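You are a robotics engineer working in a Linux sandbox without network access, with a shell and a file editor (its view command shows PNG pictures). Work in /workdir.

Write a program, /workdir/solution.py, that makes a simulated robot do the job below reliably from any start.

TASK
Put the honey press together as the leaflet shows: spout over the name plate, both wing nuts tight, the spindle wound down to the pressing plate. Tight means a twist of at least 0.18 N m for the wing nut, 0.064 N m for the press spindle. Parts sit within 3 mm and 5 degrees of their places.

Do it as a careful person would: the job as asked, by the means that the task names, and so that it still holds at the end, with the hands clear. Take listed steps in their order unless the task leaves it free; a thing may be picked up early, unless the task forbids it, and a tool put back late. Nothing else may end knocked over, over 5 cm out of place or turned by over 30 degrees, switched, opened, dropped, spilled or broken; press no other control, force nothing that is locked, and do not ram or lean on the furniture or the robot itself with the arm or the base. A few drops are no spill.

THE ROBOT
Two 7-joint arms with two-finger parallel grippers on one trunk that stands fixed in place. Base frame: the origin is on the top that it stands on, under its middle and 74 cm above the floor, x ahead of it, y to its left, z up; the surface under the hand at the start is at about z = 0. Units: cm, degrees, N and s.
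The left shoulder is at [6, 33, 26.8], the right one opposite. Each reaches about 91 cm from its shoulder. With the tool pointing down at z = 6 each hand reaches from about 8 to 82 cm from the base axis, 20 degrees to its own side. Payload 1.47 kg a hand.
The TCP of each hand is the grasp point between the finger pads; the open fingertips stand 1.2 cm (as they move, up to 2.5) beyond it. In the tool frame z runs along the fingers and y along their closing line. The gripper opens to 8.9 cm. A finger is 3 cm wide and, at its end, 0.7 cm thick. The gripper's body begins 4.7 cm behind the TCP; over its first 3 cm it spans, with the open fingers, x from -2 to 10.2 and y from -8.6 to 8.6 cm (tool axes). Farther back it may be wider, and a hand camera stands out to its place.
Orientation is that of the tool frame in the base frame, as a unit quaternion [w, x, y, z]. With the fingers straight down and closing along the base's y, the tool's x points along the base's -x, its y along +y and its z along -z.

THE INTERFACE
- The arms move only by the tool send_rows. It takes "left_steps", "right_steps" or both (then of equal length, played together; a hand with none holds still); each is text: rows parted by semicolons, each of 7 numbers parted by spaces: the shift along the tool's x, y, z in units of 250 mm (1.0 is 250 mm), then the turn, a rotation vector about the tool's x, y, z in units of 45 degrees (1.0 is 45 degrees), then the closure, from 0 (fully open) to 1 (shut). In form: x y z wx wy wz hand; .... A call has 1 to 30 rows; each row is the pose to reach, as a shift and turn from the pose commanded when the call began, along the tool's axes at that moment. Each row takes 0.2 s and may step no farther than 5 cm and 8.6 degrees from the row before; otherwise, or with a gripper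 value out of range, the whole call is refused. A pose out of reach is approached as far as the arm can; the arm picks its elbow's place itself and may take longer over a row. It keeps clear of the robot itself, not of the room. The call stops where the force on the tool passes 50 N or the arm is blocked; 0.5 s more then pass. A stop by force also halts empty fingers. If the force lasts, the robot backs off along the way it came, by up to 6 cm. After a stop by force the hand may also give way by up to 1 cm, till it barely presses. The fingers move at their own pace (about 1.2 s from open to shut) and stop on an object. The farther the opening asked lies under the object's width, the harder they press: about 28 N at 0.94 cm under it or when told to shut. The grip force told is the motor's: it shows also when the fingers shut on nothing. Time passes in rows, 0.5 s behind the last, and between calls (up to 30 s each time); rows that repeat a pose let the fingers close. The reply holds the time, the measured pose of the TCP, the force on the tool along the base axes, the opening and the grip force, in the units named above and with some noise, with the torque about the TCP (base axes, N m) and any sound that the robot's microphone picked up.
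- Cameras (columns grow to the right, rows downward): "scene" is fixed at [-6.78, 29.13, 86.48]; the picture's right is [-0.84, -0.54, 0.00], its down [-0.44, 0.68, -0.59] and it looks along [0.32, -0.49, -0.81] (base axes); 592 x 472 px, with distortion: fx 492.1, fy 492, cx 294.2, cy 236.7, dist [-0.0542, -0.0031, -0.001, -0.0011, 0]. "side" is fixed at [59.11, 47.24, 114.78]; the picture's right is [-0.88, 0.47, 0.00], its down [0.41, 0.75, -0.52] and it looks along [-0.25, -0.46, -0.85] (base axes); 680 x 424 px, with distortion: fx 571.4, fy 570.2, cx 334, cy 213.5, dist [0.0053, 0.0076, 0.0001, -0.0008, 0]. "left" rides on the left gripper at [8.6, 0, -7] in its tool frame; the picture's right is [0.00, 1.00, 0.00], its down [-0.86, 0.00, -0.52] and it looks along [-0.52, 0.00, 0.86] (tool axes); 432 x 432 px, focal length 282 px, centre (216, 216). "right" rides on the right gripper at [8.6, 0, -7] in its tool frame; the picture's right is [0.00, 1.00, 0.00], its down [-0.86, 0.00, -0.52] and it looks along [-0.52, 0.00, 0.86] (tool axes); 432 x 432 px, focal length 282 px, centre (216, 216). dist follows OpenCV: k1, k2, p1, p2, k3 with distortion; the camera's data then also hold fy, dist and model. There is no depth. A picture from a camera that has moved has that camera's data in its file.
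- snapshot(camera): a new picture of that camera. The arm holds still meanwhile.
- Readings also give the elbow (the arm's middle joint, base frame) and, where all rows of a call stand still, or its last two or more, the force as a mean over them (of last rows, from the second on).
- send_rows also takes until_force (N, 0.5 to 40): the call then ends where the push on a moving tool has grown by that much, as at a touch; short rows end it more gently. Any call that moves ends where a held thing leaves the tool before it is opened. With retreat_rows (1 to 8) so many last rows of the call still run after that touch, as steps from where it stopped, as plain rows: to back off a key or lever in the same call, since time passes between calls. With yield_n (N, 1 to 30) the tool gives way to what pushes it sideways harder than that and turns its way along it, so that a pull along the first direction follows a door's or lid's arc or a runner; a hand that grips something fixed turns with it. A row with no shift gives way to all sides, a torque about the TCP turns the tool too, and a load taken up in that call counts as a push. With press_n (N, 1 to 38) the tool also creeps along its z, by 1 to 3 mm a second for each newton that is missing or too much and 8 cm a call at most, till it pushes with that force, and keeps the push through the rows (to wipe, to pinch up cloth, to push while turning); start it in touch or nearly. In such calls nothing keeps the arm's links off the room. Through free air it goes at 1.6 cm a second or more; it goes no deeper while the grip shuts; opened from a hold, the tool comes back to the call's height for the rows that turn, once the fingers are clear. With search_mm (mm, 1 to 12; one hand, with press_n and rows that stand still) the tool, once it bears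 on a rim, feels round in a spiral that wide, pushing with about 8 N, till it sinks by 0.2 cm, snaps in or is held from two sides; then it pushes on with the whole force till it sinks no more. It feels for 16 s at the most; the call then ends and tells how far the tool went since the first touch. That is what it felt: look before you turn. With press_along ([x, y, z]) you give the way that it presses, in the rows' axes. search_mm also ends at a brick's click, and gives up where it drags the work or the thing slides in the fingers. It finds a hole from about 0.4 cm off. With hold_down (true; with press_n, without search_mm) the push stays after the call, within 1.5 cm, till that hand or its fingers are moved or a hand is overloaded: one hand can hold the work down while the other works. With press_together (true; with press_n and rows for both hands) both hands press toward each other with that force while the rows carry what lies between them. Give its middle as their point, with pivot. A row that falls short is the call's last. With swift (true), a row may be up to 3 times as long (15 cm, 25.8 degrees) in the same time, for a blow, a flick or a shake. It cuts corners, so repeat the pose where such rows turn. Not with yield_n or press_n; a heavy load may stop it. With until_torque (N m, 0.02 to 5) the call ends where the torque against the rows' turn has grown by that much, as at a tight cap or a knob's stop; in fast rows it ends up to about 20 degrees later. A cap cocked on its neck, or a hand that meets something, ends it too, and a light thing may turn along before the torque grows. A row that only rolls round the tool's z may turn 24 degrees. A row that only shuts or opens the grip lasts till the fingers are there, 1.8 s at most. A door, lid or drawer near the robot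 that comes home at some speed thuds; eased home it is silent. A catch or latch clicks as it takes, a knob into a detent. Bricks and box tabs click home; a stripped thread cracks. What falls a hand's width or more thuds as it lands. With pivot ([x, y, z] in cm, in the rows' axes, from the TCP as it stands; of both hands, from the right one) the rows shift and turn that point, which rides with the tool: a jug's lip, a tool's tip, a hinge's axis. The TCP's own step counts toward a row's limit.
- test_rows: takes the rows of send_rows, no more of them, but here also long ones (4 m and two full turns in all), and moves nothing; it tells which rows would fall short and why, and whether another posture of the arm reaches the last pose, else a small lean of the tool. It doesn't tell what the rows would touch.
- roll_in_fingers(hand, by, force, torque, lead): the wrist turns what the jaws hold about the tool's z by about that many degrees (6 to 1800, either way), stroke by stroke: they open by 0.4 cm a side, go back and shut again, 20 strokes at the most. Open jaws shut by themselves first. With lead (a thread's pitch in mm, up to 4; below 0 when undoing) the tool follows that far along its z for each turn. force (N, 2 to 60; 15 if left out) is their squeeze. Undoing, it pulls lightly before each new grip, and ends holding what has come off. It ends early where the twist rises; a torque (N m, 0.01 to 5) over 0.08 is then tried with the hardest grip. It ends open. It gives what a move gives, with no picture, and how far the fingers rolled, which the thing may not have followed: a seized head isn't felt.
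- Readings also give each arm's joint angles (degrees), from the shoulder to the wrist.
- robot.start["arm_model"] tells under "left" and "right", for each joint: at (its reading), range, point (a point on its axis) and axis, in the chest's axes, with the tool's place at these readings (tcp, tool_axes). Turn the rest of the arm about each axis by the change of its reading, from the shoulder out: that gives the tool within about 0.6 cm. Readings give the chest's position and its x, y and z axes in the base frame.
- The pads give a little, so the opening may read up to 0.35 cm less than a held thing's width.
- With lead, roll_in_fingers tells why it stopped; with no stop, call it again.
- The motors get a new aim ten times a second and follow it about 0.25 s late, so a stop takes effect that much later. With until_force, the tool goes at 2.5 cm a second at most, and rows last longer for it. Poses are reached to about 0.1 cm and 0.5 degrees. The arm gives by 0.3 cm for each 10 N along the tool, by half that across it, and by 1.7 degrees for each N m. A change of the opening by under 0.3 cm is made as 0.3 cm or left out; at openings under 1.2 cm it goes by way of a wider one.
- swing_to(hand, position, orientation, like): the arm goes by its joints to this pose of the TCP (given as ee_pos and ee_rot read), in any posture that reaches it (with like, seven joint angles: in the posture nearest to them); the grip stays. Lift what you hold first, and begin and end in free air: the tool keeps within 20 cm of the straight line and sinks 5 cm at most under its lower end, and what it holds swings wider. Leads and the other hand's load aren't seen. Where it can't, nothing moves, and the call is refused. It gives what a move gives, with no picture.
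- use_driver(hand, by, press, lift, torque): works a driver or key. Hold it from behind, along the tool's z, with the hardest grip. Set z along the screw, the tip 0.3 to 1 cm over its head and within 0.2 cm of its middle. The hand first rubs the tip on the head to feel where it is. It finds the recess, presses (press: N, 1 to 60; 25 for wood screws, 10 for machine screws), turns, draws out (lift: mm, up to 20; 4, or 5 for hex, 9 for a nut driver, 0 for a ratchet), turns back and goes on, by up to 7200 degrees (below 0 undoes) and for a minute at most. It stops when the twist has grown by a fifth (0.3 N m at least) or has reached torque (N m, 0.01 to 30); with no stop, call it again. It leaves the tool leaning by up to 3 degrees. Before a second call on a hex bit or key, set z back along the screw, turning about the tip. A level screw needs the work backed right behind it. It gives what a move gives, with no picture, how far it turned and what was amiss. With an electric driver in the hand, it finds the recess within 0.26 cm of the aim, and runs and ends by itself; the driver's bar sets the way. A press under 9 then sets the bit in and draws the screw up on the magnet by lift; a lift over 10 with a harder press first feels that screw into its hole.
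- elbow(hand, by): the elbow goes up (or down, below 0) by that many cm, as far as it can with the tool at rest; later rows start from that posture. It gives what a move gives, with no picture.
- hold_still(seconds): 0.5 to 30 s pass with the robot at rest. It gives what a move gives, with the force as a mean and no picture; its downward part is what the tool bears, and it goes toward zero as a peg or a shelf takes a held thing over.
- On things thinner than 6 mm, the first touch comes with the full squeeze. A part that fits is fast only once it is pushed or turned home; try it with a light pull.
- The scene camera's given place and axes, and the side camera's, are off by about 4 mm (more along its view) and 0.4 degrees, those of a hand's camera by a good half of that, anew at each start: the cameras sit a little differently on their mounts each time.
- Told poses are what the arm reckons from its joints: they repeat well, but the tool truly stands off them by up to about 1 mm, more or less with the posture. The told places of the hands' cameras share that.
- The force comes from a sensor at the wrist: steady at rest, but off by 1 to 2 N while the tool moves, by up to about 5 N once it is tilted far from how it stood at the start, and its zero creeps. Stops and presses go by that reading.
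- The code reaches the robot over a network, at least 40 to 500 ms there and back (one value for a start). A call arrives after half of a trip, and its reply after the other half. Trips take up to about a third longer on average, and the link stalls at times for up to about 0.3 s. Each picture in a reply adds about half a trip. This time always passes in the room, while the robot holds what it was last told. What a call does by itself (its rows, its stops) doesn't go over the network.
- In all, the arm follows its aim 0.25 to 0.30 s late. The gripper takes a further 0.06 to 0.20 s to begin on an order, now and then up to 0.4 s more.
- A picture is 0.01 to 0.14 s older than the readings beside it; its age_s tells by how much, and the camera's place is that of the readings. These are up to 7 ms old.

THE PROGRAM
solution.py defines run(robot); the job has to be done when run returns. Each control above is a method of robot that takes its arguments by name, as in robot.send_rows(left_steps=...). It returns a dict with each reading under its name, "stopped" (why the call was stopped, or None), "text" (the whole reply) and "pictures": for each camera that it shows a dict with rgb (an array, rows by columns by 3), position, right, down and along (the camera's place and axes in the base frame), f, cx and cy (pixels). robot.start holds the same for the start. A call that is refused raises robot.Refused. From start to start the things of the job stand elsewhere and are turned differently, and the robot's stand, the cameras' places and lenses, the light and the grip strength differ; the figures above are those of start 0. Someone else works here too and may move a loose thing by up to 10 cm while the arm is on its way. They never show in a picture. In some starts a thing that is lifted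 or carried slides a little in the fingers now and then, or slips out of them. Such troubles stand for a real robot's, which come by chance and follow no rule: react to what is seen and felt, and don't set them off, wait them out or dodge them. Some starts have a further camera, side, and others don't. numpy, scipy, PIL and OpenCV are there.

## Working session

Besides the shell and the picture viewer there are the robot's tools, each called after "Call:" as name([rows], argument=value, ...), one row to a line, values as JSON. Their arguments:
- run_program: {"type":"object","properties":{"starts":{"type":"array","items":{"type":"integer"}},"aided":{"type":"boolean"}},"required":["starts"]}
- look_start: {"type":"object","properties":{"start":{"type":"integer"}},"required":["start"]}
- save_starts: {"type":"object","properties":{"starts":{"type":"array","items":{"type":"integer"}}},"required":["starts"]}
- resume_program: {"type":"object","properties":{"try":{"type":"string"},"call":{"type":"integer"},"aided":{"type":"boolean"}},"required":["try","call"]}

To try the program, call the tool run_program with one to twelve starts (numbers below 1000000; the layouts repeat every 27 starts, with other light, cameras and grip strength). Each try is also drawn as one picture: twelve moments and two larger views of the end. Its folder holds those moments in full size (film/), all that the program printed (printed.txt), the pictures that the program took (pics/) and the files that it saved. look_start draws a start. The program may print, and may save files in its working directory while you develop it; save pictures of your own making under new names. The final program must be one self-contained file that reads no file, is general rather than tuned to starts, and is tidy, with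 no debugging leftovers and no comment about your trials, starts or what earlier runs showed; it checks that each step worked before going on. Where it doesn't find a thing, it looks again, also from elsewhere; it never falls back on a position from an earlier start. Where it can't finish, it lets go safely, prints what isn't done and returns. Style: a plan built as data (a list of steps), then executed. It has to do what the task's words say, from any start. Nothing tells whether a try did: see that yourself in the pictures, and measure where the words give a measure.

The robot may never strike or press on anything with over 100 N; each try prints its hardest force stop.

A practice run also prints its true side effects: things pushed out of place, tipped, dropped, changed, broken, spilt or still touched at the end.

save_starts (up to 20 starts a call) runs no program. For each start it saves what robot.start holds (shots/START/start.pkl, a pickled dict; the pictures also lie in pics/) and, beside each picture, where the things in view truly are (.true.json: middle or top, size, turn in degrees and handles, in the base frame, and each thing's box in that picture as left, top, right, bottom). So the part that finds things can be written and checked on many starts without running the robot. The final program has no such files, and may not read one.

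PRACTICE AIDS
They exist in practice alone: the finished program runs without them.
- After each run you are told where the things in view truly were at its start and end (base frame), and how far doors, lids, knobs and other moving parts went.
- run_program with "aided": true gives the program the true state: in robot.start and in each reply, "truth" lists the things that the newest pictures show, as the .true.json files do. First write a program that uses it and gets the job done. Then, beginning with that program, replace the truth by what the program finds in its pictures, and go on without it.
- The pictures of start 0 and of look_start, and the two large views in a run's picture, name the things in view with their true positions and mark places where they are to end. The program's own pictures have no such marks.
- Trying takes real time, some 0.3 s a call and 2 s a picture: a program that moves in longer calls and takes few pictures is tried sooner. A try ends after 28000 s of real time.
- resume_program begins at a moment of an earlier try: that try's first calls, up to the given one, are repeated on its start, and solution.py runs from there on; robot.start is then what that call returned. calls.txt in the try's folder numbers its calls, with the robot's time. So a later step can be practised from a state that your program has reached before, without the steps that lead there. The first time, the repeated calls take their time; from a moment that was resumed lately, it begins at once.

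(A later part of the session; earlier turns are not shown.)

```bash
cd /workdir && cat src/70_scout.py src/45_find.py
```

```text
# ---------------------------------------------------------------------------- looking about

STATIONS = [(33, -32, 180), (33, 8, 180), (30, 22, 90), (30, -5, 0), (36, -30, 0), (26, -52, -30)]
LARGE = ('leaflet', 'rest', 'basket', 'pan', 'plate', 'bar')
SMALL = ('spindle', 'nut 1', 'nut 2')
NEAR = {'pan': 25, 'basket': 24, 'plate': 22, 'bar': 25, 'nut': 18, 'spindle': 22}     # distances for a close look
FIRM = 0.27         # the least support that a fit from close by must have
SURE = 0.34         # the least, where the part may as well be elsewhere
GOOD = 0.42         # with this much, no other fit is looked for
FEW = 50            # fewer edge points than this tell too little


class Scout:
    """Keeps the bench up to date by looking."""

    def __init__(self, mover):
        self.mover, self.bench, self.poses = mover, mover.bench, mover.bench.poses
        self.mounted = set()        # the parts that are on the press and move with it
        self.offered = {}           # where parts were last known on the press, before they were seen to sit
        self.refuted = []           # kinds and poses that a close look did not bear out
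        self.calibrated, self.surveys = set(), 0
        feet = [arm.chain.shoulder[:2] for arm in mover.arms] + [(0, 0)]
        self.robot = [tube(radius, span, at=shift(*foot)) for foot in feet for radius, span in ((6.8, (0, 2)), (5, (0, 22)))]

    def area(self, views, cell, middle=None, radius=None, without=()):
        x, y = self.bench.corner
        low, high = np.array([1, y + 0.5]), np.array([x - 0.5, 52])
        if middle is not None:
            low, high = np.maximum(low, middle[:2] - radius), np.minimum(high, middle[:2] + radius)
        return Map(views, low, high, cell, self.robot + self.bench.things(without))

    def survey(self):
        """Looks over the whole table, each time from other places, and finds all that is loose."""
        arm, views = self.mover.arms[0], []
        arm.open(WIDEST)
        aside = 5 * math.sin(2.3 * self.surveys)
        for x, y, azimuth in STATIONS:
            point = (x - aside, max(y + aside, self.bench.corner[1] + 15), 0)
            with contextlib.suppress(NoRoom):
                views.append(self.mover.look(arm, point, {52: 0, 46: 1}, {24: 0, 12: 0.7}, around(azimuth + 4 * aside)))
            if views and 'frame' not in self.poses:
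                low, high = Map(views, (0, -90), (95, 40), 0.4, []).extent()
                self.bench.corner = np.array([max(high[0], self.bench.corner[0]), min(low[1], self.bench.corner[1])])
        self.surveys += 1
        self.find_frame(views)
        if arm not in self.calibrated:
            views += self.calibrate(arm)
        self.find_loose(views)

    def find_frame(self, views):
        area = self.area(views, 0.4)
        area.known = self.robot
        fits = identify(area, 'frame')
        if not fits or fits[0].score < 0.3:
            raise Setback('the frame is not in sight')
        old = self.poses.setdefault('frame', fits[0].pose)
        new = min((fits[0].pose @ turn('z', a) for a in (0, 180)), key=lambda T: apart(old, T)[1])
        if apart(old, new)[0] > 0.5 or apart(old, new)[1] > 2:
            self.move_press(new)
            self.calibrated.clear()

    def move_press(self, frame):
        change = levelled(frame, 0) @ inverse(self.poses['frame'])
        for name in self.mounted | {'frame'}:
            self.poses[name] = change @ self.poses[name]

    def find_loose(self, views):
        self.bench.clutter = []
        for name in set(LARGE + SMALL) - self.mounted:
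            self.poses.pop(name, None)
        self.poses.update(self.offered)
        self.offered.clear()
        for names, cell in ((LARGE, 0.4), (SMALL, 0.25)):
            for name in names:
                if name not in self.poses:
                    self.find(name, self.area(views, cell))
            self.bench.clutter = self.bench.clutter or self.area(views, 0.4).clutter()

    def find(self, name, area):
        """Takes the likeliest place for a thing; less likely are those where a close look has failed."""
        def merit(fit):
            return fit.score * fit.support / (1 + (apart(fit.pose, self.poses['frame'])[0] / 60) ** 2)

        def doubt(fit):
            return sum(other == kind and apart(T, fit.pose)[0] < 3 for other, T in self.refuted)

        kind = kind_of(name)
        fits = [fit for fit in identify(area, kind, 4) if merit(fit) > 0.06
                and not (kind in NEAR and overlaps(kind, fit.pose, area.known))]
        if fits:
            self.poses[name] = max(fits, key=lambda fit: merit(fit) * 0.3 ** doubt(fit)).pose

    def calibrate(self, arm):
        """Looks at the frame from four sides and finds from that how the camera sits on the hand."""
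        views, frame = [], levelled(self.poses['frame'], 0)
        for azimuth in (-90, 0, 90, 180):
            with contextlib.suppress(NoRoom):
                views.append(self.mover.look(arm, apply(frame, np.array([0, 0, 4])), {30: 0, 35: 1}, {0: 0, 10: 1}, around(azimuth)))
        solids, others = SHAPES['frame'], [solid for name in self.mounted for solid in shape_of(name, self.poses[name])]
        sights = [(view, solids, lambda v, told=view.told: inverse(told @ nudge(v[:6])) @ frame @ nudge(v[6:]), others)
                  for view in views]
        fit = fit_edges(sights, (0.15, 0.15, 0.3, 0.2, 0.2, 0.15, 0.6, 0.6, 0.005, 0.02, 0.02, 2), (8, 4, 2, 2))
        if len(views) < 3 or fit.support < FIRM:
            raise Setback('the frame does not show clearly from all sides')
        arm.mount = fit.values[:6]
        self.calibrated.add(arm)
        self.move_press(frame @ nudge(fit.values[6:]))
        return views

    def name_plate(self):
        """Turns the frame's pose so that the name plate is on its -x side."""
        arm = self.mover.arms[0]
        face = np.array([(-6.75, y, 1.1) for y in [*np.linspace(-3, 3, 12), *np.linspace(4.2, 6, 6), *np.linspace(-6, -4.2, 6)]])
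        sides = sorted((self.poses['frame'] @ turn('z', a) for a in (0, 180)), key=lambda T: -T[0, 0])
        for side in sides:
            points = apply(side, face)
            choices = {heading(side) + 180 + aside: abs(aside) / 40 for aside in (0, 20, -20, 40, -40, 55, -55)}
            with contextlib.suppress(NoRoom):
                view = self.mover.look(arm, points.mean(0), {28: 0, 22: 0.5, 34: 0.5}, {0: 0, -12: 0, 10: 9}, choices, points)
                shows = view.sees(points, self.bench.things())
                green = pick_up(view.rgb, view.project(points)[None])[0, :, 1]
                middle, flanks = green[:12][shows[:12]], green[12:][shows[12:]]
                if min(len(middle), len(flanks)) > 3 and np.median(middle) > 1.35 * np.median(flanks):
                    self.poses['frame'] = side
                    return
        raise Setback('the name plate is not in sight')

    def pose_of(self, name):
        if name not in self.poses:
            raise Setback(f'the {kind_of(name)} is not in sight')
        return self.poses[name]

    def close_views(self, name, distance):
        """Two pictures of a part from different sides, by the first arm that has room for them."""
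        middle = apply(self.pose_of(name), bulk(kind_of(name))[:, :3]).mean(0)
        spots = middle + np.c_[np.r_[circle(1.5, 4), [(0, 0)]], np.full(5, 0.5)]
        distances, tilts = {distance: 0, distance + 5: 1, distance + 11: 2}, {0: 0, 15: 0.7, -15: 2.5}
        for arm in self.mover.arms:
            with contextlib.suppress(NoRoom):
                first = self.mover.look(arm, middle, distances, tilts, dict.fromkeys(range(0, 360, 45), 0), spots, [name])
                azimuths = {heading(arm.tool) + a: (180 - abs(a)) / 60 for a in (180, 135, -135, 90, -90, 60, -60, 35, -35)}
                views = [first, self.mover.look(arm, middle, distances, tilts, azimuths, spots, [name])]
                if arm not in self.calibrated:
                    self.calibrate(arm)
                return middle, views
        raise NoRoom(f'no arm has room to look at the {kind_of(name)}')

    def inspect(self, name):
        """Finds from close by how a part lies. Gives the pictures."""
        kind, T = kind_of(name), self.pose_of(name)
        middle, views = self.close_views(name, NEAR[kind])
        area = self.area(views, 0.15 if name in SMALL else 0.3, middle, 9 if name in SMALL else 18, [name])

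        def as_known():
            return [fit_pose(views, SHAPES[kind], T, (0.25, 0.25, 0.2, 1.5, 1.5, 6), (12, 5, 2), area.known)]

        def on_table():
            return identify(area, kind, 2)

        def turned():
            return [fit_pose(views, SHAPES[kind], fit.pose @ turn('z', angle), (0.25, 0.25, 0.2, 1.5, 1.5, 10), (12, 5, 2), area.known)
                    for angle in range(20, {'pan': 360, 'nut': 180, 'spindle': 60}.get(kind, 0), 20)]

        def leaning():
            return [fit_pose(views, SHAPES[kind], guess, (0.6, 0.6, 0.6, 5, 5, 6), (12, 5, 2), area.known)
                    for guess in propped(kind, fit.pose) if kind != 'spindle' or lean(guess) > 45]

        fit = Fit(None, 0.0, 0, T)
        first = (as_known, turned, on_table) if lean(T) < 25 and T[2, 3] > 1.5 else (on_table, as_known, turned)
        for search in (*first, leaning):
            if fit.support < GOOD:
                fit = max([fit] + [other for other in search() if other.support > fit.support + 0.04
                                   and other.count > FEW and not overlaps(kind, other.pose, area.known)],
                          key=lambda other: other.support)
        if fit.support < SURE:
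            self.refuted.append((kind, T))
            raise Setback(f'the {kind} is no longer where it was')
        self.poses[name] = fit.pose
        return views

    def hiders(self, views, without):
        """What may hide a thing in these pictures: the other things, and what the hand holds."""
        arm = views[0].arm
        held = shape_of(arm.held, arm.tool @ arm.load) if arm.held else []
        return held + self.bench.things([*without, *(arm.held for arm in self.mover.arms)])

    def refit(self, name, views, leeway):
        """Corrects the pose of a thing that should be about where it was. leeway is along the base axes."""
        T = self.pose_of(name)
        leeway = np.sqrt(np.reshape(leeway, (2, 3)) ** 2 @ T[:3, :3] ** 2).ravel()
        fit = fit_pose(views, SHAPES[kind_of(name)], T, leeway, (12, 5, 2), self.hiders(views, [name]))
        if fit.support < FIRM or apart(T, fit.pose)[0] > 1:
            raise Setback(f'the {kind_of(name)} is no longer where it was')
        self.poses[name] = fit.pose
        return fit.pose

    def see_press(self, views, leeway, singly=None):
        """The poses of the frame and of all that is on it, as these pictures show them.

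        They are fitted as one body, and then the part named by singly on its own.
        """
        names, T = self.mounted | {'frame'}, self.poses['frame']
        solids = [solid for name in sorted(names) for solid in shape_of(name, inverse(T) @ self.poses[name])]
        fit = fit_pose(views, solids, T, (leeway, leeway, 0.08, 0.12, 0.12, 4 * leeway), (12, 5, 2), self.hiders(views, names))
        firm = fit.support >= FIRM and apart(T, fit.pose)[0] < 1
        if not firm and fit.count > 2 * FEW:
            raise Setback('the frame is no longer where it was')
        seen = {name: (fit.pose if firm else T) @ inverse(T) @ self.poses[name] for name in names}
        if singly:
            fit = fit_pose(views, SHAPES[singly], seen[singly], (0.06, 0.06, 0.02, 0.05, 0.05, 0.3), (3, 2),
                           self.hiders(views, [singly]))
            if fit.support >= FIRM and fit.count > FEW:
                seen[singly] = fit.pose
        return seen

    def in_hand(self, arm, view):
        """Finds how the held part sits in the fingers, even if it has slid in them."""
        down = -arm.tool[2, :3]
        pads = shift(z=fingertip(arm.opening) - 0.7) @ turn('y', math.degrees(math.atan2(down[0], down[2])))
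        guesses = [(inverse(arm.grip.at), 0.03), (arm.load, 0.015)] \
            + [(shift(*slide * down) @ pads @ turn('y', angle) @ inverse(pads) @ arm.load, 0)
               for slide in (0, 0.5) for angle in (0, 6, -6, 14, -14) if slide or angle]
        fits, others = [], self.bench.things([arm.held])
        for load, favour in guesses:
            fit = fit_pose([view], shape_of(arm.held, inverse(pads) @ load), pads, (0.11, 0.05, 0.22, 2, 4, 2.5),
                           (12, 5, 2), others, held=True)
            fits.append((fit.support + favour, fit.support, fit.pose @ inverse(pads) @ load))
        _, support, load = max(fits, key=lambda fit: fit[0])
        if support < FIRM:
            raise Setback(f'the {kind_of(arm.held)} does not sit in the fingers as it should')
        arm.load = load

# ---------------------------------------------------------------------------- finding things

class Map:
    """A level grid on which several pictures are laid over each other. Known solids are left out."""

    def __init__(self, views, low, high, cell, known):
        self.views, self.low, self.cell, self.known = views, np.array(low), cell, known
        self.places = np.stack(np.meshgrid(*[np.arange(a, b, cell) for a, b in zip(low, high)]), -1)
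        self.shape, self.sights = self.places.shape[:2], {}

    def sight(self, view, z):
        """Where the cells at height z show in a picture, and whether they do."""
        if (view, z) not in self.sights:
            eye = view.camera[:3, 3]
            points = apply(inverse(view.camera), np.dstack([self.places, np.full(self.shape, z)]))
            pixels = view.pixels(points)
            shadows = [eye[:2] + (c[:, :2] - eye[:2]) * (eye[2] - z) / (eye[2] - c[:, 2:].clip(z, eye[2] - 1))
                       for c in (solid.corners for solid in self.known) if c[:, 2].max() > z - 0.2]
            hidden = stencil(self.shape, [(shadow - self.low) / self.cell for shadow in shadows])
            self.sights[view, z] = pixels, view.inside(pixels) * (points[..., 2] > 1) * (1 - hidden) * pick_up(view.clear, pixels)
        return self.sights[view, z]

    def layer(self, colour, z):
        """How well the cells at height z match a colour. One sight of the table rules out all 'other'."""
        sights = [self.sight(view, z) for view in self.views]
        match = np.array([pick_up(view.colours[colour], pixels) for view, (pixels, _) in zip(self.views, sights)])
        shows = np.array([shows for _, shows in sights])
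        if colour == 'other':
            return np.float32(1 - np.max((1 - match) * shows, 0))
        return np.float32(np.sum(match * shows, 0) / (np.sum(shows, 0) + 0.05))

    def extent(self):
        """The corners of the table, as far as it shows."""
        table = ndimage.binary_opening(self.layer('other', 0) < 0.4, np.ones((5, 5)))
        labels, count = ndimage.label(table)
        if not count:
            raise Setback('the table is not in sight')
        places = self.places[labels == 1 + np.bincount(labels[table] - 1).argmax()]
        return places.min(0), places.max(0)

    def clutter(self):
        """Tubes that cover the larger patches where something unknown hides the table."""
        shown = np.any([self.sight(view, 0)[1] > 0.5 for view in self.views], 0)
        hidden = ndimage.binary_closing((self.layer('other', 0) > 0.6) & shown, np.ones((3, 3)))
        sizes = cv2.distanceTransform(np.uint8(hidden), cv2.DIST_L2, 5) * self.cell
        tubes = []
        while sizes.max() > 2.3 and len(tubes) < 20:
            radius, middle = float(sizes.max()), self.places[np.unravel_index(sizes.argmax(), self.shape)]
            tubes.append(tube(radius + 0.7, (0, 15 if radius < 8 else 27), at=shift(*middle)))
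            sizes[np.linalg.norm(self.places - middle, axis=2) < radius + 0.7] = 0
        return tubes

    def search(self, solids, lie, count):
        """The places where the pattern of these solids stands out best, as (score, pose)."""
        areas = {}
        for solid in placed(solids, lie.at):
            if solid.colour:
                areas.setdefault(solid.colour, []).append(solid.corners)
        levels = {colour: self.layer(colour, round(2 * np.percentile(np.concatenate(corners)[:, 2], 60)) / 2)
                  for colour, corners in areas.items()}
        extent = np.hypot(*np.concatenate(sum(areas.values(), []))[:, :2].T).max()
        half = int((extent + 2) / self.cell)
        yaws = np.linspace(0, lie.period, math.ceil(lie.period / max(4, 30 / extent)) or 1, endpoint=False)
        scores = np.zeros((len(yaws), *self.shape), np.float32)
        for score, yaw in zip(scores, yaws):
            masks = {colour: stencil((2 * half + 1,) * 2, [apply(turn('z', yaw), c)[:, :2] / self.cell + half for c in corners])
                     for colour, corners in areas.items()}
            away = cv2.distanceTransform(1 - np.max(list(masks.values()), 0), cv2.DIST_L2, 5) * self.cell
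            for colour, mask in masks.items():
                around = (away > 0.3) & (cv2.distanceTransform(1 - mask, cv2.DIST_L2, 5) * self.cell < 1.5)
                kernel = (mask - around * mask.sum() / max(around.sum(), 1)) / np.sum(list(masks.values()))
                score += cv2.filter2D(levels[colour], -1, np.float32(kernel), borderType=cv2.BORDER_REPLICATE)
        best = scores.max(0)
        peaks = np.argwhere((best == ndimage.maximum_filter(best, int(3 / self.cell))) & (best > 0.15))
        return [(best[i, j], standing(*self.places[i, j], 0, yaws[scores[:, i, j].argmax()]) @ lie.at)
                for i, j in sorted(peaks, key=lambda peak: -best[tuple(peak)])[:count]]


def turned_to_spout(area, T):
    """The pan's pose, turned to where its spout shows."""
    guesses = [T @ turn('z', yaw) for yaw in range(0, 360, 4)]
    along = np.array([(x, y, 1.3) for y in (0, -1.2, 1.2) for x in (6.8, 7.4, 8.0, 8.5)])
    points = np.concatenate([apply(guess, along) for guess in guesses])
    shows = np.array([view.sees(points, area.known + [SHAPES['pan'][0].placed(T)]) for view in area.views])
    match = np.array([pick_up(view.colours['grey'], view.project(points)[None])[0] for view in area.views])
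    grey = (np.sum(match * shows, 0) / (np.sum(shows, 0) + 0.05)).reshape(len(guesses), 3, -1).mean(2)
    return guesses[ndimage.uniform_filter1d(grey @ [1, -0.5, -0.5], 3, mode='wrap').argmax()]


def identify(area, kind, count=3):
    """The fits of a kind of thing on a map, best first."""
    fits = []
    for lie in LIES[kind]:
        for score, guess in area.search(SHAPES[kind], lie, count):
            fit = fit_pose(area.views, SHAPES[kind], guess, lie.leeway, others=area.known)
            if kind == 'pan':
                fit = fit_pose(area.views, SHAPES[kind], turned_to_spout(area, fit.pose), lie.leeway, others=area.known)
            fit.score = score
            fits.append(fit)
    return sorted(fits, key=lambda fit: -fit.score * fit.support)


def propped(kind, T):
    """Poses near T in which a part leans one way or another, as when it rests on something."""
    corners = np.concatenate([solid.corners for solid in placed(SHAPES[kind], T)])
    middle, poses = corners.mean(0), []
    for azimuth, angle in itertools.product(range(0, 360, 45), (9, 20)):
        tip = shift(*middle) @ turn('z', azimuth) @ turn('x', angle) @ turn('z', -azimuth) @ shift(*-middle)
        poses.append(shift(z=corners[:, 2].min() - apply(tip, corners)[:, 2].min()) @ tip @ T)
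    return poses


def overlaps(kind, T, solids):
    """Whether a part at T would take up much the same room as other solids."""
    points = apply(T, bulk(kind)[:, :3])
    return np.mean(np.min([solid.distance(points) for solid in solids], 0) < 0.15) > 0.4
```

```bash
cd /workdir && cat tools/dry.sh tools/build.sh; cat dev/trace.py; time tools/dry.sh 6 22 9 2>&1 | tail -80
```

```text
#!/bin/bash
cd /workdir; export OMP_NUM_THREADS=1
L=("$@"); [ ${#L[@]} -eq 0 ] && L=($(seq 0 26))
A=(); B=(); for i in "${!L[@]}"; do if ((i%2)); then B+=(${L[$i]}); else A+=(${L[$i]}); fi; done
(QUIET=1 timeout 1500 python3 tools/fake.py "${A[@]}" > tmp/d1.txt 2>&1 & QUIET=1 timeout 1500 python3 tools/fake.py "${B[@]}" > tmp/d2.txt 2>&1; wait); sort -n tmp/d1.txt tmp/d2.txt | cut -c1-230
#!/bin/bash
cd /workdir; cat src/*.py "$@" > solution.py; python3 -c "import ast;ast.parse(open('solution.py').read())" && wc -l solution.py

# ---- development wrapper
import traceback
_run = run
def _truth(spy):
    return true_world(spy.last.get('truth') or []) if spy.last.get('truth') else {}
def _fmt(T):
    return '%s h%.1f l%.1f' % (T[:3, 3], heading(T), lean(T)) + (' r%.0f' % np.degrees(np.arcsin(T[2, 0])) if lean(T) > 45 else '')
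def _err(spy, name, T):
    L = _truth(spy).get(kind_of(name))
    if not L: return ''
    P = min(L, key=lambda P: apart(P, T)[0])
    return 'err%s dh%.1f' % (T[:3, 3] - P[:3, 3], wrap(heading(T) - heading(P), 180))
def _trace(cls, name, after=None):
    f = getattr(cls, name)
    def g(self, *a, **k):
        SPY.depth += 1; t0 = time.process_time()
        if after is None: log('%s> %s %s' % ('>' * SPY.depth, name, [x for x in a if isinstance(x, (str, int, float))])); SPY.tag = name
        try:
            r = f(self, *a, **k)
            if after: after(self, r, *a)
            return r
        except Setback as e:
            log('%s! %s: %s' % ('!' * SPY.depth, name, e)); raise
        finally:
            SPY.depth -= 1
    setattr(cls, name, g)
_fit_pose = fit_pose
def fit_pose(*a, **k):
    SPY.fit = _fit_pose(*a, **k); SPY.fits = SPY.fits[-300:] + [SPY.fit]; return SPY.fit
def _sup(): return 'sup %.2f n%d d%s' % (SPY.fit.support, SPY.fit.count, SPY.fit.values)
for n in ('prepare', 'clear_way', 'mount', 'take', 'set_down', 'run_errand', 'put_on', 'line_up', 'insert', 'sits', 'reach_round', 'wind', 'recover', 'clear_hands', 'let_go', 'review'):
    _trace(Job, n)
for n in ('survey', 'calibrate', 'name_plate', 'inspect'):
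    _trace(Scout, n)
_Fit = Fit
def _best(T):
    f = min((f for f in SPY.fits), key=lambda f: sum(apart(f.pose, T)))
    return 'sup %.2f n%d' % (f.support, f.count)
def _see(s, r, views, lw, singly=None):
    f = SPY.fits[-2 if singly else -1]
    log('    press', _fmt(r['frame']), 'sup %.2f n%d d%s' % (f.support, f.count, f.values), _err(SPY, 'frame', r['frame']))
    if singly: log('    below', singly, _fmt(r[singly]), _sup(), _err(SPY, singly, r[singly]))
_trace(Scout, 'refit', lambda s, r, name, *a: log('    refit', name, _fmt(r), _sup(), _err(SPY, name, r)))
_trace(Scout, 'see_press', _see)
_trace(Scout, 'in_hand', lambda s, r, arm, *a: log('    in hand', arm.held, _fmt(arm.tool @ arm.load), 'sups', np.array([f.support for f in SPY.fits[-11:]]), 'n%d' % SPY.fit.count, 'd', difference(arm.grip.at @ arm.load, np.eye(4)), _err(SPY, arm.held, arm.tool @ arm.load)))
_trace(Scout, 'inspect', lambda s, r, name: log('    inspected', name, _fmt(s.poses[name]), _best(s.poses[name]), _err(SPY, name, s.poses[name])))
_trace(Scout, 'calibrate', lambda s, r, arm: log('    mount', arm.mount))
_trace(Scout, 'survey', lambda s, r: [log('    found', n, _fmt(T), _best(T)) for n, T in s.poses.items()] + [log('    corner', s.bench.corner, 'clutter', [(c.at[:2, 3], round(c.radius, 1)) for c in s.bench.clutter])])
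def _errand(s, r, name, grips, *a):
    log('    errand', name, len(grips), 'spot' if a else 'seat', *((r.arm.side, 'tilt %.0f w%.1f' % (180 - lean(s.poses[name] @ r.grip.at), r.grip.width), 'q', r.routes[0].posture.round(),
        *(('lift %.0f to' % (r.stages[0][2, 3] - s.poses[name][2, 3]), _fmt(r.stages[-1])) if r.stages else ())) if r else ('none',)))
_trace(Job, 'errand_to_seat', _errand); _trace(Job, 'errand_to_spot', _errand)
_trace(Job, 'sits', lambda s, r, name: log('    sits', name, r))
_picture = Arm.picture
def picture(self):
    SPY.extra = {'poses': dict(SPY.job.poses), 'mount': self.mount, 'held': self.held, 'load': self.load, 'corner': SPY.job.bench.corner, 'mounted': set(SPY.job.scout.mounted),
                 'tubes': [(c.at[:2, 3], c.radius, c.span[1]) for c in SPY.job.bench.clutter if c.radius], 'grip': self.grip and vars(self.grip)}
    return _picture(self)
Arm.picture = picture
_init = Job.__init__
def init(self, robot):
    _init(self, robot); SPY.job = self
Job.__init__ = init
def run(robot):
    global SPY
    SPY = Spy(robot); SPY.depth = 0; SPY.fits = []
    try: _run(SPY)
    except Exception:
        log(traceback.format_exc()); print(traceback.format_exc()[-600:])
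    print('calls', SPY.n, 'cpu %.0f' % time.process_time())
6 54s calls 422 swings 66 gap 1.9(he postsr211) c8+7 n1R19 >30/8cm/up2 | c4+0 pnR0 c7+0 btR15 c1+0 peR0 c2+0 brR0 c9+0 n1R29 c7+5 n2R9 >30/5cm/up2 c3+0 n2R0 c8+0 seR0
9 77s calls 430 swings 42 gap 2.4(wing nutr235) c7+7 n2R10 >30/5cm/up2 | c3+0 pnR0 c7+0 btR14 c2+0 peR0 c2+0 brR0 c8+5 n1R20 >30/6cm/up2 c2+0 n1R0 c7+0 n2R29 c9+3 seR15 >69/29cm/up2 c3+0 seR40
22 148s calls 432 swings 41 gap 2.3(ame plater98) c12+13 n2R0(w1.2) >90/11cm/up2 | c8+0 pnR15 c4+0 btR0 c2+0 peR0 c1+0 brR0 c4+5 n1R9 >30/10cm/up2 c3+0 n1R0 c7+5 n2R11 >30/13cm/up2 c2+0 n2R0 c1+0 seR0
real	2m28.362s
user	4m33.516s
sys	0m2.571s
```

```bash
cd /workdir && rm -rf bak/src6 && cp -r src bak/src6 && tools/build.sh dev/aid.py dev/trace.py && df -h /workdir | tail -1 && du -sh runs
```

```text
2205 solution.py
/dev/vda        252G  7.2G   74G   9% /
5.7G	runs
```

Call:
run_program(starts=[117,118,121,122,114,130,111,112,113,126,127,115], aided=true)

```text
start 117: the program ran to its end; ended at 1907 s after 1075 calls; force stops 0; side effects: none; picture: runs/025_start117/film.png
truly, at the start (base frame, cm): drip pan middle [18.7, 5.2, 1.5], turned -112.0 degrees; comb basket middle [24.6, -34.5, 4.0], turned 127.0 degrees; pressing plate middle [42.9, -41.2, 2.4], turned -128.0 degrees; cross bar middle [44.4, 11.3, 1.2], turned -98.0 degrees; wing nut middle [46.0, -32.2, 0.9], turned 157.0 degrees; wing nut middle [21.7, -17.3, 0.9], turned 116.0 degrees; press spindle middle [48.0, -15.8, 2.0], turned 13.0 degrees; honey press leaflet middle [61.9, -15.5, 13.3], turned -90.0 degrees; spindle rest middle [46.2, -18.5, 2.0], turned -90.0 degrees; honey press frame middle [33.0, -15.5, 8.0], turned -90.0 degrees
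truly, at the end (base frame, cm): drip pan middle [31.5, -15.5, 3.3], turned -88.0 degrees; comb basket middle [32.9, -15.5, 6.2], turned 157.0 degrees; pressing plate middle [33.0, -15.5, 9.8], turned -39.0 degrees; cross bar middle [33.0, -15.5, 14.7], turned -90.0 degrees; wing nut middle [33.0, -23.3, 16.1], turned -114.0 degrees; wing nut middle [33.0, -7.7, 16.1], turned -55.0 degrees; press spindle middle [33.0, -15.5, 16.9], turned 89.0 degrees; honey press frame middle [33.0, -15.5, 8.0], turned -90.0 degrees; spindle rest middle [46.2, -18.5, 2.0], turned -90.0 degrees; honey press leaflet middle [61.9, -15.5, 13.3], turned -90.0 degrees; feed lid middle [41.5, 34.0, 5.0], turned 90.0 degrees
put the cross bar on the posts: the bar is no longer where it was
The honey press is assembled.
calls 1075 cpu 121

start 118: the program ran to its end; ended at 2068 s after 1248 calls; force stops 0; side effects: none; picture: runs/025_start118/film.png
truly, at the start (base frame, cm): drip pan middle [17.6, -0.5, 1.5], turned 165.0 degrees; comb basket middle [20.1, -47.6, 4.0], turned -6.0 degrees; pressing plate middle [36.5, -42.9, 2.4], turned -27.0 degrees; cross bar middle [35.8, -3.6, 1.2], turned -100.0 degrees; wing nut middle [43.0, -9.3, 0.9], turned -78.0 degrees; wing nut middle [15.9, -27.8, 0.9], turned -92.0 degrees; press spindle middle [41.1, -23.1, 5.4], turned 86.0 degrees; honey press leaflet middle [55.9, -29.2, 13.3], turned -90.0 degrees; spindle rest middle [41.1, -23.1, 2.0], turned -94.0 degrees; feed lid middle [36.5, 24.0, 5.0], turned 90.0 degrees; honey press frame middle [28.0, -25.5, 8.0], turned -90.0 degrees; cone strainer middle [22.0, 24.5, 4.0], turned -90.0 degrees; juicer auger middle [40.5, 37.0, 4.1], turned -90.0 degrees
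truly, at the end (base frame, cm): drip pan middle [26.5, -25.6, 3.3], turned -91.0 degrees; comb basket middle [28.1, -25.7, 6.2], turned 84.0 degrees; pressing plate middle [28.2, -25.7, 9.8], turned 3.0 degrees; cross bar middle [28.1, -25.5, 14.7], turned -90.0 degrees; wing nut middle [28.0, -33.3, 16.1], turned -118.0 degrees; wing nut middle [28.0, -17.7, 16.1], turned -103.0 degrees; press spindle middle [28.1, -25.5, 16.9], turned 90.0 degrees; honey press frame middle [28.0, -25.5, 8.0], turned -90.0 degrees; spindle rest middle [41.1, -23.1, 2.0], turned -94.0 degrees; honey press leaflet middle [55.9, -29.2, 13.3], turned -90.0 degrees; juicer auger middle [40.5, 37.0, 4.1], turned -90.0 degrees; juicer leaflet middle [56.9, 49.5, 13.3], turned -90.0 degrees
see that the second wing nut stays within reach: something is in the way of the right hand
put the cross bar on the posts: the bar is no longer where it was
start the second wing nut: the nut is no longer where it was
The honey press is assembled.
calls 1248 cpu 403

start 121: the program ran to its end; ended at 1813 s after 1040 calls; force stops 0; side effects: none; picture: runs/025_start121/film.png
truly, at the start (base frame, cm): drip pan middle [21.2, 2.2, 1.5], turned -86.0 degrees; comb basket middle [15.9, -50.1, 4.0], turned 59.0 degrees; pressing plate middle [31.6, -48.2, 2.4], turned -119.0 degrees; cross bar middle [42.7, -8.3, 1.2], turned -81.0 degrees; wing nut middle [17.9, -28.1, 0.9], turned -88.0 degrees; wing nut middle [41.5, -39.8, 0.9], turned 167.0 degrees; press spindle middle [42.1, -28.1, 5.4], turned 89.0 degrees; honey press leaflet middle [56.9, -25.5, 13.3], turned -90.0 degrees; spindle rest middle [42.1, -28.1, 2.0], turned -91.0 degrees; honey press frame middle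 [28.0, -25.5, 8.0], turned -90.0 degrees; feed lid middle [36.5, 24.0, 5.0], turned 90.0 degrees
truly, at the end (base frame, cm): drip pan middle [26.5, -25.6, 3.3], turned -89.0 degrees; comb basket middle [28.0, -25.6, 6.2], turned 149.0 degrees; pressing plate middle [28.0, -25.6, 9.8], turned -119.0 degrees; cross bar middle [28.1, -25.5, 14.7], turned -90.0 degrees; wing nut middle [28.0, -17.7, 16.1], turned -131.0 degrees; wing nut middle [28.0, -33.3, 16.1], turned -54.0 degrees; press spindle middle [28.1, -25.5, 16.9], turned -150.0 degrees; honey press frame middle [28.0, -25.5, 8.0], turned -90.0 degrees; spindle rest middle [42.1, -28.1, 2.0], turned -91.0 degrees; honey press leaflet middle [56.9, -25.5, 13.3], turned -90.0 degrees; juicer leaflet middle [56.9, 49.5, 13.3], turned -90.0 degrees
The honey press is assembled.
calls 1040 cpu 121

start 122: the program ran to its end; ended at 1848 s after 1093 calls; force stops 0; side effects: none; picture: runs/025_start122/film.png
truly, at the start (base frame, cm): drip pan middle [22.7, 5.3, 1.5], turned 31.0 degrees; comb basket middle [12.6, -19.2, 4.0], turned -40.0 degrees; pressing plate middle [35.8, -47.9, 2.4], turned 18.0 degrees; cross bar middle [39.8, -2.1, 1.2], turned -97.0 degrees; wing nut middle [41.6, -18.6, 0.9], turned -77.0 degrees; wing nut middle [40.6, -38.2, 0.9], turned -46.0 degrees; press spindle middle [42.3, -26.6, 5.4], turned 93.0 degrees; honey press leaflet middle [56.9, -25.5, 13.3], turned -90.0 degrees; spindle rest middle [42.3, -26.6, 2.0], turned -87.0 degrees; honey press frame middle [28.0, -25.5, 8.0], turned -90.0 degrees; feed lid middle [36.5, 24.0, 5.0], turned 90.0 degrees
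truly, at the end (base frame, cm): drip pan middle [26.6, -25.6, 3.3], turned -89.0 degrees; comb basket middle [28.2, -25.6, 6.2], turned -69.0 degrees; pressing plate middle [28.3, -25.6, 9.8], turned -13.0 degrees; cross bar middle [28.1, -25.5, 14.7], turned -90.0 degrees; wing nut middle [28.0, -17.7, 16.1], turned -145.0 degrees; wing nut middle [28.0, -33.3, 16.1], turned 80.0 degrees; press spindle middle [28.1, -25.5, 16.9], turned -180.0 degrees; honey press frame middle [28.0, -25.5, 8.0], turned -90.0 degrees; spindle rest middle [42.2, -26.6, 2.0], turned -87.0 degrees; honey press leaflet middle [56.9, -25.5, 13.3], turned -90.0 degrees; juicer auger middle [40.5, 37.0, 4.1], turned -90.0 degrees; juicer leaflet middle [56.9, 49.5, 13.3], turned -90.0 degrees
The honey press is assembled.
calls 1093 cpu 103

start 114: the program ran to its end; ended at 1889 s after 998 calls; force stops 0; side effects: none; picture: runs/025_start114/film.png
truly, at the start (base frame, cm): drip pan middle [18.6, 15.1, 1.5], turned -142.0 degrees; comb basket middle [26.9, -39.9, 4.0], turned 32.0 degrees; pressing plate middle [44.8, -27.1, 2.4], turned -78.0 degrees; cross bar middle [46.2, 12.5, 1.2], turned 94.0 degrees; wing nut middle [23.1, -9.9, 0.9], turned 87.0 degrees; wing nut middle [57.8, -35.8, 0.9], turned 125.0 degrees; press spindle middle [33.0, -28.2, 1.7], turned -47.0 degrees; honey press leaflet middle [61.1, -2.9, 13.3], turned -89.0 degrees; spindle rest middle [46.2, -13.5, 2.0], turned -90.0 degrees; honey press frame middle [33.0, -10.5, 8.0], turned -90.0 degrees
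truly, at the end (base frame, cm): drip pan middle [31.6, -10.5, 3.3], turned -90.0 degrees; comb basket middle [33.1, -10.5, 6.2], turned 62.0 degrees; pressing plate middle [33.0, -10.5, 9.8], turned -79.0 degrees; cross bar middle [33.0, -10.5, 14.7], turned 90.0 degrees; wing nut middle [33.0, -2.7, 16.1], turned -60.0 degrees; wing nut middle [33.0, -18.3, 16.1], turned 101.0 degrees; press spindle middle [33.0, -10.5, 16.9], turned -44.0 degrees; honey press frame middle [33.0, -10.5, 8.0], turned -90.0 degrees; spindle rest middle [46.2, -13.5, 2.0], turned -90.0 degrees; honey press leaflet middle [61.1, -2.9, 13.3], turned -89.0 degrees; feed lid middle [41.5, 39.0, 5.0], turned 90.0 degrees
The honey press is assembled.
calls 998 cpu 78

start 130: the program ran to its end; ended at 1780 s after 1114 calls; force stops 0; side effects: none; picture: runs/025_start130/film.png
truly, at the start (base frame, cm): drip pan middle [29.5, 4.8, 1.5], turned -71.0 degrees; comb basket middle [27.1, -50.6, 4.0], turned 89.0 degrees; pressing plate middle [39.9, -52.2, 2.4], turned -11.0 degrees; cross bar middle [45.1, 0.4, 1.2], turned -93.0 degrees; wing nut middle [42.6, -42.7, 0.9], turned -87.0 degrees; wing nut middle [36.8, -39.9, 0.9], turned -165.0 degrees; press spindle middle [44.3, -27.5, 5.4], turned 85.0 degrees; spindle rest middle [44.3, -27.5, 2.0], turned -95.0 degrees; honey press frame middle [33.0, -25.5, 8.0], turned -90.0 degrees; honey press leaflet middle [60.6, -30.3, 13.3], turned -90.0 degrees; feed lid middle [41.5, 24.0, 5.0], turned 90.0 degrees; cone strainer middle [27.0, 24.5, 4.0], turned -90.0 degrees
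truly, at the end (base frame, cm): drip pan middle [31.6, -25.4, 3.3], turned -90.0 degrees; comb basket middle [33.1, -25.3, 6.2], turned 30.0 degrees; pressing plate middle [33.2, -25.3, 9.8], turned 18.0 degrees; cross bar middle [33.0, -25.4, 14.7], turned -90.0 degrees; wing nut middle [33.0, -17.7, 16.1], turned 8.0 degrees; wing nut middle [33.0, -33.3, 16.1], turned -83.0 degrees; press spindle middle [33.0, -25.4, 16.9], turned 91.0 degrees; honey press frame middle [33.0, -25.5, 8.0], turned -90.0 degrees; spindle rest middle [44.3, -27.5, 2.0], turned -95.0 degrees; honey press leaflet middle [60.6, -30.3, 13.3], turned -90.0 degrees
The honey press is assembled.
calls 1114 cpu 139

start 111: the program ran to its end; ended at 2167 s after 1272 calls; force stops 0; side effects: none; picture: runs/025_start111/film.png
truly, at the start (base frame, cm): drip pan middle [15.7, 8.6, 1.5], turned 112.0 degrees; comb basket middle [15.4, -20.8, 4.0], turned -151.0 degrees; pressing plate middle [46.6, -38.2, 2.4], turned 160.0 degrees; cross bar middle [46.0, 7.2, 1.2], turned -82.0 degrees; wing nut middle [37.9, -28.9, 0.9], turned 147.0 degrees; wing nut middle [35.1, -40.8, 0.9], turned 107.0 degrees; press spindle middle [44.8, -12.8, 5.4], turned 89.0 degrees; honey press leaflet middle [61.9, -10.5, 13.3], turned -90.0 degrees; spindle rest middle [44.8, -12.8, 2.0], turned -91.0 degrees; honey press frame middle [33.0, -10.5, 8.0], turned -90.0 degrees
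truly, at the end (base frame, cm): drip pan middle [31.4, -10.5, 3.3], turned -91.0 degrees; comb basket middle [33.0, -10.7, 6.2], turned -150.0 degrees; pressing plate middle [33.0, -10.6, 9.8], turned -63.0 degrees; cross bar middle [33.1, -10.6, 14.7], turned -90.0 degrees; wing nut middle [33.0, -2.7, 16.1], turned -176.0 degrees; wing nut middle [33.0, -18.3, 16.1], turned 90.0 degrees; press spindle middle [33.1, -10.6, 16.9], turned 30.0 degrees; honey press frame middle [33.0, -10.5, 8.0], turned -90.0 degrees; spindle rest middle [44.8, -12.9, 2.0], turned -91.0 degrees; honey press leaflet middle [61.9, -10.5, 13.3], turned -90.0 degrees; feed lid middle [41.5, 39.0, 5.0], turned 90.0 degrees
lay the pressing plate in the basket: the plate is no longer where it was
lay the pressing plate in the basket: the right arm was stopped in row 4 (right hand): the held thing left the tool
put the cross bar on the posts: the right arm was stopped in row 9 (right hand): the held thing left the tool
put the cross bar on the posts: the right arm was stopped in row 9 (right hand): the held thing left the tool
The honey press is assembled.
calls 1272 cpu 122

start 112: the program ran to its end; ended at 2786 s after 1489 calls; force stops 0; side effects: none; picture: runs/025_start112/film.png
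truly, at the start (base frame, cm): drip pan middle [24.6, 16.5, 1.5], turned -138.0 degrees; comb basket middle [28.7, -29.9, 4.0], turned -37.0 degrees; pressing plate middle [41.3, -36.4, 2.4], turned 161.0 degrees; cross bar middle [45.3, 11.9, 1.2], turned 80.0 degrees; wing nut middle [19.2, -11.2, 0.9], turned 67.0 degrees; wing nut middle [44.9, -27.6, 0.9], turned -41.0 degrees; press spindle middle [49.9, -9.7, 1.6], turned 4.0 degrees; honey press leaflet middle [61.9, -10.5, 13.3], turned -90.0 degrees; spindle rest middle [44.8, -14.6, 2.0], turned -89.0 degrees; honey press frame middle [33.0, -10.5, 8.0], turned -90.0 degrees; feed lid middle [41.5, 39.0, 5.0], turned 90.0 degrees
truly, at the end (base frame, cm): drip pan middle [31.6, -10.5, 3.3], turned -90.0 degrees; comb basket middle [33.2, -10.6, 6.2], turned -70.0 degrees; pressing plate middle [33.0, -10.6, 9.8], turned -124.0 degrees; cross bar middle [33.0, -10.4, 14.7], turned 90.0 degrees; wing nut middle [33.0, -2.7, 16.1], turned 33.0 degrees; wing nut middle [33.0, -18.3, 16.1], turned 59.0 degrees; press spindle middle [33.0, -10.4, 16.9], turned 110.0 degrees; honey press frame middle [33.0, -10.5, 8.0], turned -90.0 degrees; spindle rest middle [44.8, -14.6, 2.0], turned -89.0 degrees; honey press leaflet middle [62.0, -10.5, 13.3], turned -90.0 degrees; feed lid middle [41.5, 39.0, 5.0], turned 90.0 degrees
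lay the pressing plate in the basket: there is no way to get the plate to its place
lay the pressing plate in the basket: the right arm was stopped in row 7 (right hand): the held thing left the tool
start the second wing nut: the nut is no longer where it was
The honey press is assembled.
calls 1489 cpu 127

start 113: the program ran to its end; ended at 1721 s after 1010 calls; force stops 0; side effects: none; picture: runs/025_start113/film.png
truly, at the start (base frame, cm): drip pan middle [31.6, 18.0, 1.5], turned -89.0 degrees; comb basket middle [26.6, -29.6, 4.0], turned -146.0 degrees; pressing plate middle [42.5, -31.1, 2.4], turned 71.0 degrees; cross bar middle [47.5, 11.6, 1.2], turned -86.0 degrees; wing nut middle [45.8, -4.3, 1.9], turned -167.0 degrees; wing nut middle [45.9, -12.4, 1.7], turned -17.0 degrees; press spindle middle [24.4, 2.9, 1.7], turned -102.0 degrees; honey press leaflet middle [61.9, -10.5, 13.3], turned -90.0 degrees; spindle rest middle [46.9, -9.2, 2.0], turned -77.0 degrees; honey press frame middle [33.0, -10.5, 8.0], turned -90.0 degrees; feed lid middle [41.5, 39.0, 5.0], turned 90.0 degrees; cone strainer middle [27.0, 39.5, 4.0], turned -90.0 degrees
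truly, at the end (base frame, cm): drip pan middle [31.6, -10.5, 3.3], turned -90.0 degrees; comb basket middle [33.1, -10.5, 6.2], turned -116.0 degrees; pressing plate middle [33.1, -10.5, 9.8], turned 161.0 degrees; cross bar middle [33.1, -10.5, 14.7], turned -90.0 degrees; wing nut middle [33.0, -18.3, 16.1], turned 87.0 degrees; wing nut middle [33.0, -2.7, 16.1], turned -86.0 degrees; press spindle middle [33.1, -10.5, 16.9], turned -175.0 degrees; honey press frame middle [33.0, -10.5, 8.0], turned -90.0 degrees; spindle rest middle [46.9, -9.1, 2.0], turned -77.0 degrees; honey press leaflet middle [61.9, -10.5, 13.3], turned -90.0 degrees; feed lid middle [41.5, 39.0, 5.0], turned 90.0 degrees
The honey press is assembled.
calls 1010 cpu 104

start 126: the program ran to its end; ended at 1917 s after 1026 calls; force stops 0; side effects: none; picture: runs/025_start126/film.png
truly, at the start (base frame, cm): drip pan middle [18.1, 12.7, 1.5], turned 142.0 degrees; comb basket middle [35.3, -38.0, 4.0], turned -72.0 degrees; pressing plate middle [14.7, -12.7, 2.4], turned -8.0 degrees; cross bar middle [37.6, 20.1, 1.2], turned 90.0 degrees; wing nut middle [28.2, -25.5, 0.9], turned -153.0 degrees; wing nut middle [20.5, -4.1, 0.9], turned -3.0 degrees; press spindle middle [42.4, 4.3, 1.7], turned 146.0 degrees; honey press leaflet middle [61.9, -10.5, 13.3], turned -90.0 degrees; spindle rest middle [46.2, -13.5, 2.0], turned -90.0 degrees; honey press frame middle [33.0, -10.5, 8.0], turned -90.0 degrees; feed lid middle [41.5, 39.0, 5.0], turned 90.0 degrees; cone strainer middle [27.0, 39.5, 4.0], turned -90.0 degrees
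truly, at the end (base frame, cm): drip pan middle [31.4, -10.6, 3.3], turned -91.0 degrees; comb basket middle [32.9, -10.5, 6.2], turned -99.0 degrees; pressing plate middle [32.9, -10.4, 9.8], turned -129.0 degrees; cross bar middle [33.0, -10.5, 14.7], turned 90.0 degrees; wing nut middle [33.0, -18.3, 16.1], turned -86.0 degrees; wing nut middle [33.0, -2.7, 16.1], turned 2.0 degrees; press spindle middle [33.0, -10.5, 16.9], turned -149.0 degrees; honey press frame middle [33.0, -10.5, 8.0], turned -90.0 degrees; spindle rest middle [46.2, -13.5, 2.0], turned -90.0 degrees; honey press leaflet middle [61.9, -10.5, 13.3], turned -90.0 degrees; feed lid middle [41.5, 39.0, 5.0], turned 90.0 degrees
The honey press is assembled.
calls 1026 cpu 142

start 127: the program ran to its end; ended at 1598 s after 976 calls; force stops 0; side effects: none; picture: runs/025_start127/film.png
truly, at the start (base frame, cm): drip pan middle [18.9, -2.9, 1.5], turned 7.0 degrees; comb basket middle [19.2, -46.0, 4.0], turned 133.0 degrees; pressing plate middle [33.0, -48.1, 2.4], turned -136.0 degrees; cross bar middle [47.6, -2.2, 1.2], turned -82.0 degrees; wing nut middle [45.2, -23.8, 1.9], turned 173.0 degrees; wing nut middle [20.6, -25.7, 0.9], turned -139.0 degrees; press spindle middle [44.6, -28.8, 5.4], turned 83.0 degrees; spindle rest middle [44.6, -28.8, 2.0], turned -97.0 degrees; honey press leaflet middle [61.9, -25.5, 13.3], turned -90.0 degrees; honey press frame middle [33.0, -25.5, 8.0], turned -90.0 degrees; feed lid middle [41.5, 24.0, 5.0], turned 90.0 degrees; cone strainer middle [27.0, 24.5, 4.0], turned -90.0 degrees
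truly, at the end (base frame, cm): drip pan middle [31.4, -25.5, 3.3], turned -91.0 degrees; comb basket middle [32.9, -25.5, 6.2], turned -137.0 degrees; pressing plate middle [32.9, -25.5, 9.8], turned -107.0 degrees; cross bar middle [33.1, -25.4, 14.7], turned -90.0 degrees; wing nut middle [33.0, -33.3, 16.1], turned 94.0 degrees; wing nut middle [33.0, -17.7, 16.1], turned -141.0 degrees; press spindle middle [33.1, -25.4, 16.9], turned 90.0 degrees; honey press frame middle [33.0, -25.5, 8.0], turned -90.0 degrees; spindle rest middle [44.6, -28.8, 2.0], turned -97.0 degrees; honey press leaflet middle [61.9, -25.5, 13.3], turned -90.0 degrees
The honey press is assembled.
calls 976 cpu 79

start 115: the program ran to its end; ended at 1969 s after 1117 calls; force stops 0; side effects: none; picture: runs/025_start115/film.png
truly, at the start (base frame, cm): drip pan middle [15.4, 2.8, 1.5], turned 68.0 degrees; comb basket middle [16.6, -22.8, 4.0], turned -115.0 degrees; pressing plate middle [37.3, -41.3, 2.4], turned 35.0 degrees; cross bar middle [35.9, 11.4, 1.2], turned -80.0 degrees; wing nut middle [33.7, -31.2, 0.9], turned 2.0 degrees; wing nut middle [47.2, -19.3, 1.9], turned 178.0 degrees; press spindle middle [44.7, -9.8, 2.0], turned 147.0 degrees; honey press leaflet middle [61.5, -17.2, 13.3], turned -90.0 degrees; spindle rest middle [47.4, -14.3, 2.0], turned -92.0 degrees; honey press frame middle [33.0, -15.5, 8.0], turned -90.0 degrees
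truly, at the end (base frame, cm): drip pan middle [31.5, -15.5, 3.3], turned -92.0 degrees; comb basket middle [33.1, -15.6, 6.2], turned -57.0 degrees; pressing plate middle [33.2, -15.5, 9.8], turned 126.0 degrees; cross bar middle [33.1, -15.4, 14.7], turned -90.0 degrees; wing nut middle [33.0, -23.3, 16.1], turned -88.0 degrees; wing nut middle [33.0, -7.7, 16.1], turned -174.0 degrees; press spindle middle [33.1, -15.4, 16.9], turned 1.0 degrees; honey press frame middle [33.0, -15.5, 8.0], turned -90.0 degrees; spindle rest middle [47.4, -14.3, 2.0], turned -92.0 degrees; honey press leaflet middle [61.5, -17.2, 13.3], turned -90.0 degrees; feed lid middle [41.5, 34.0, 5.0], turned 90.0 degrees
stand the basket in the pan: something is in the way of the right hand
start the spindle in the bar: the right arm was stopped in row 5 (right hand): the held thing left the tool
The honey press is assembled.
calls 1117 cpu 98
```

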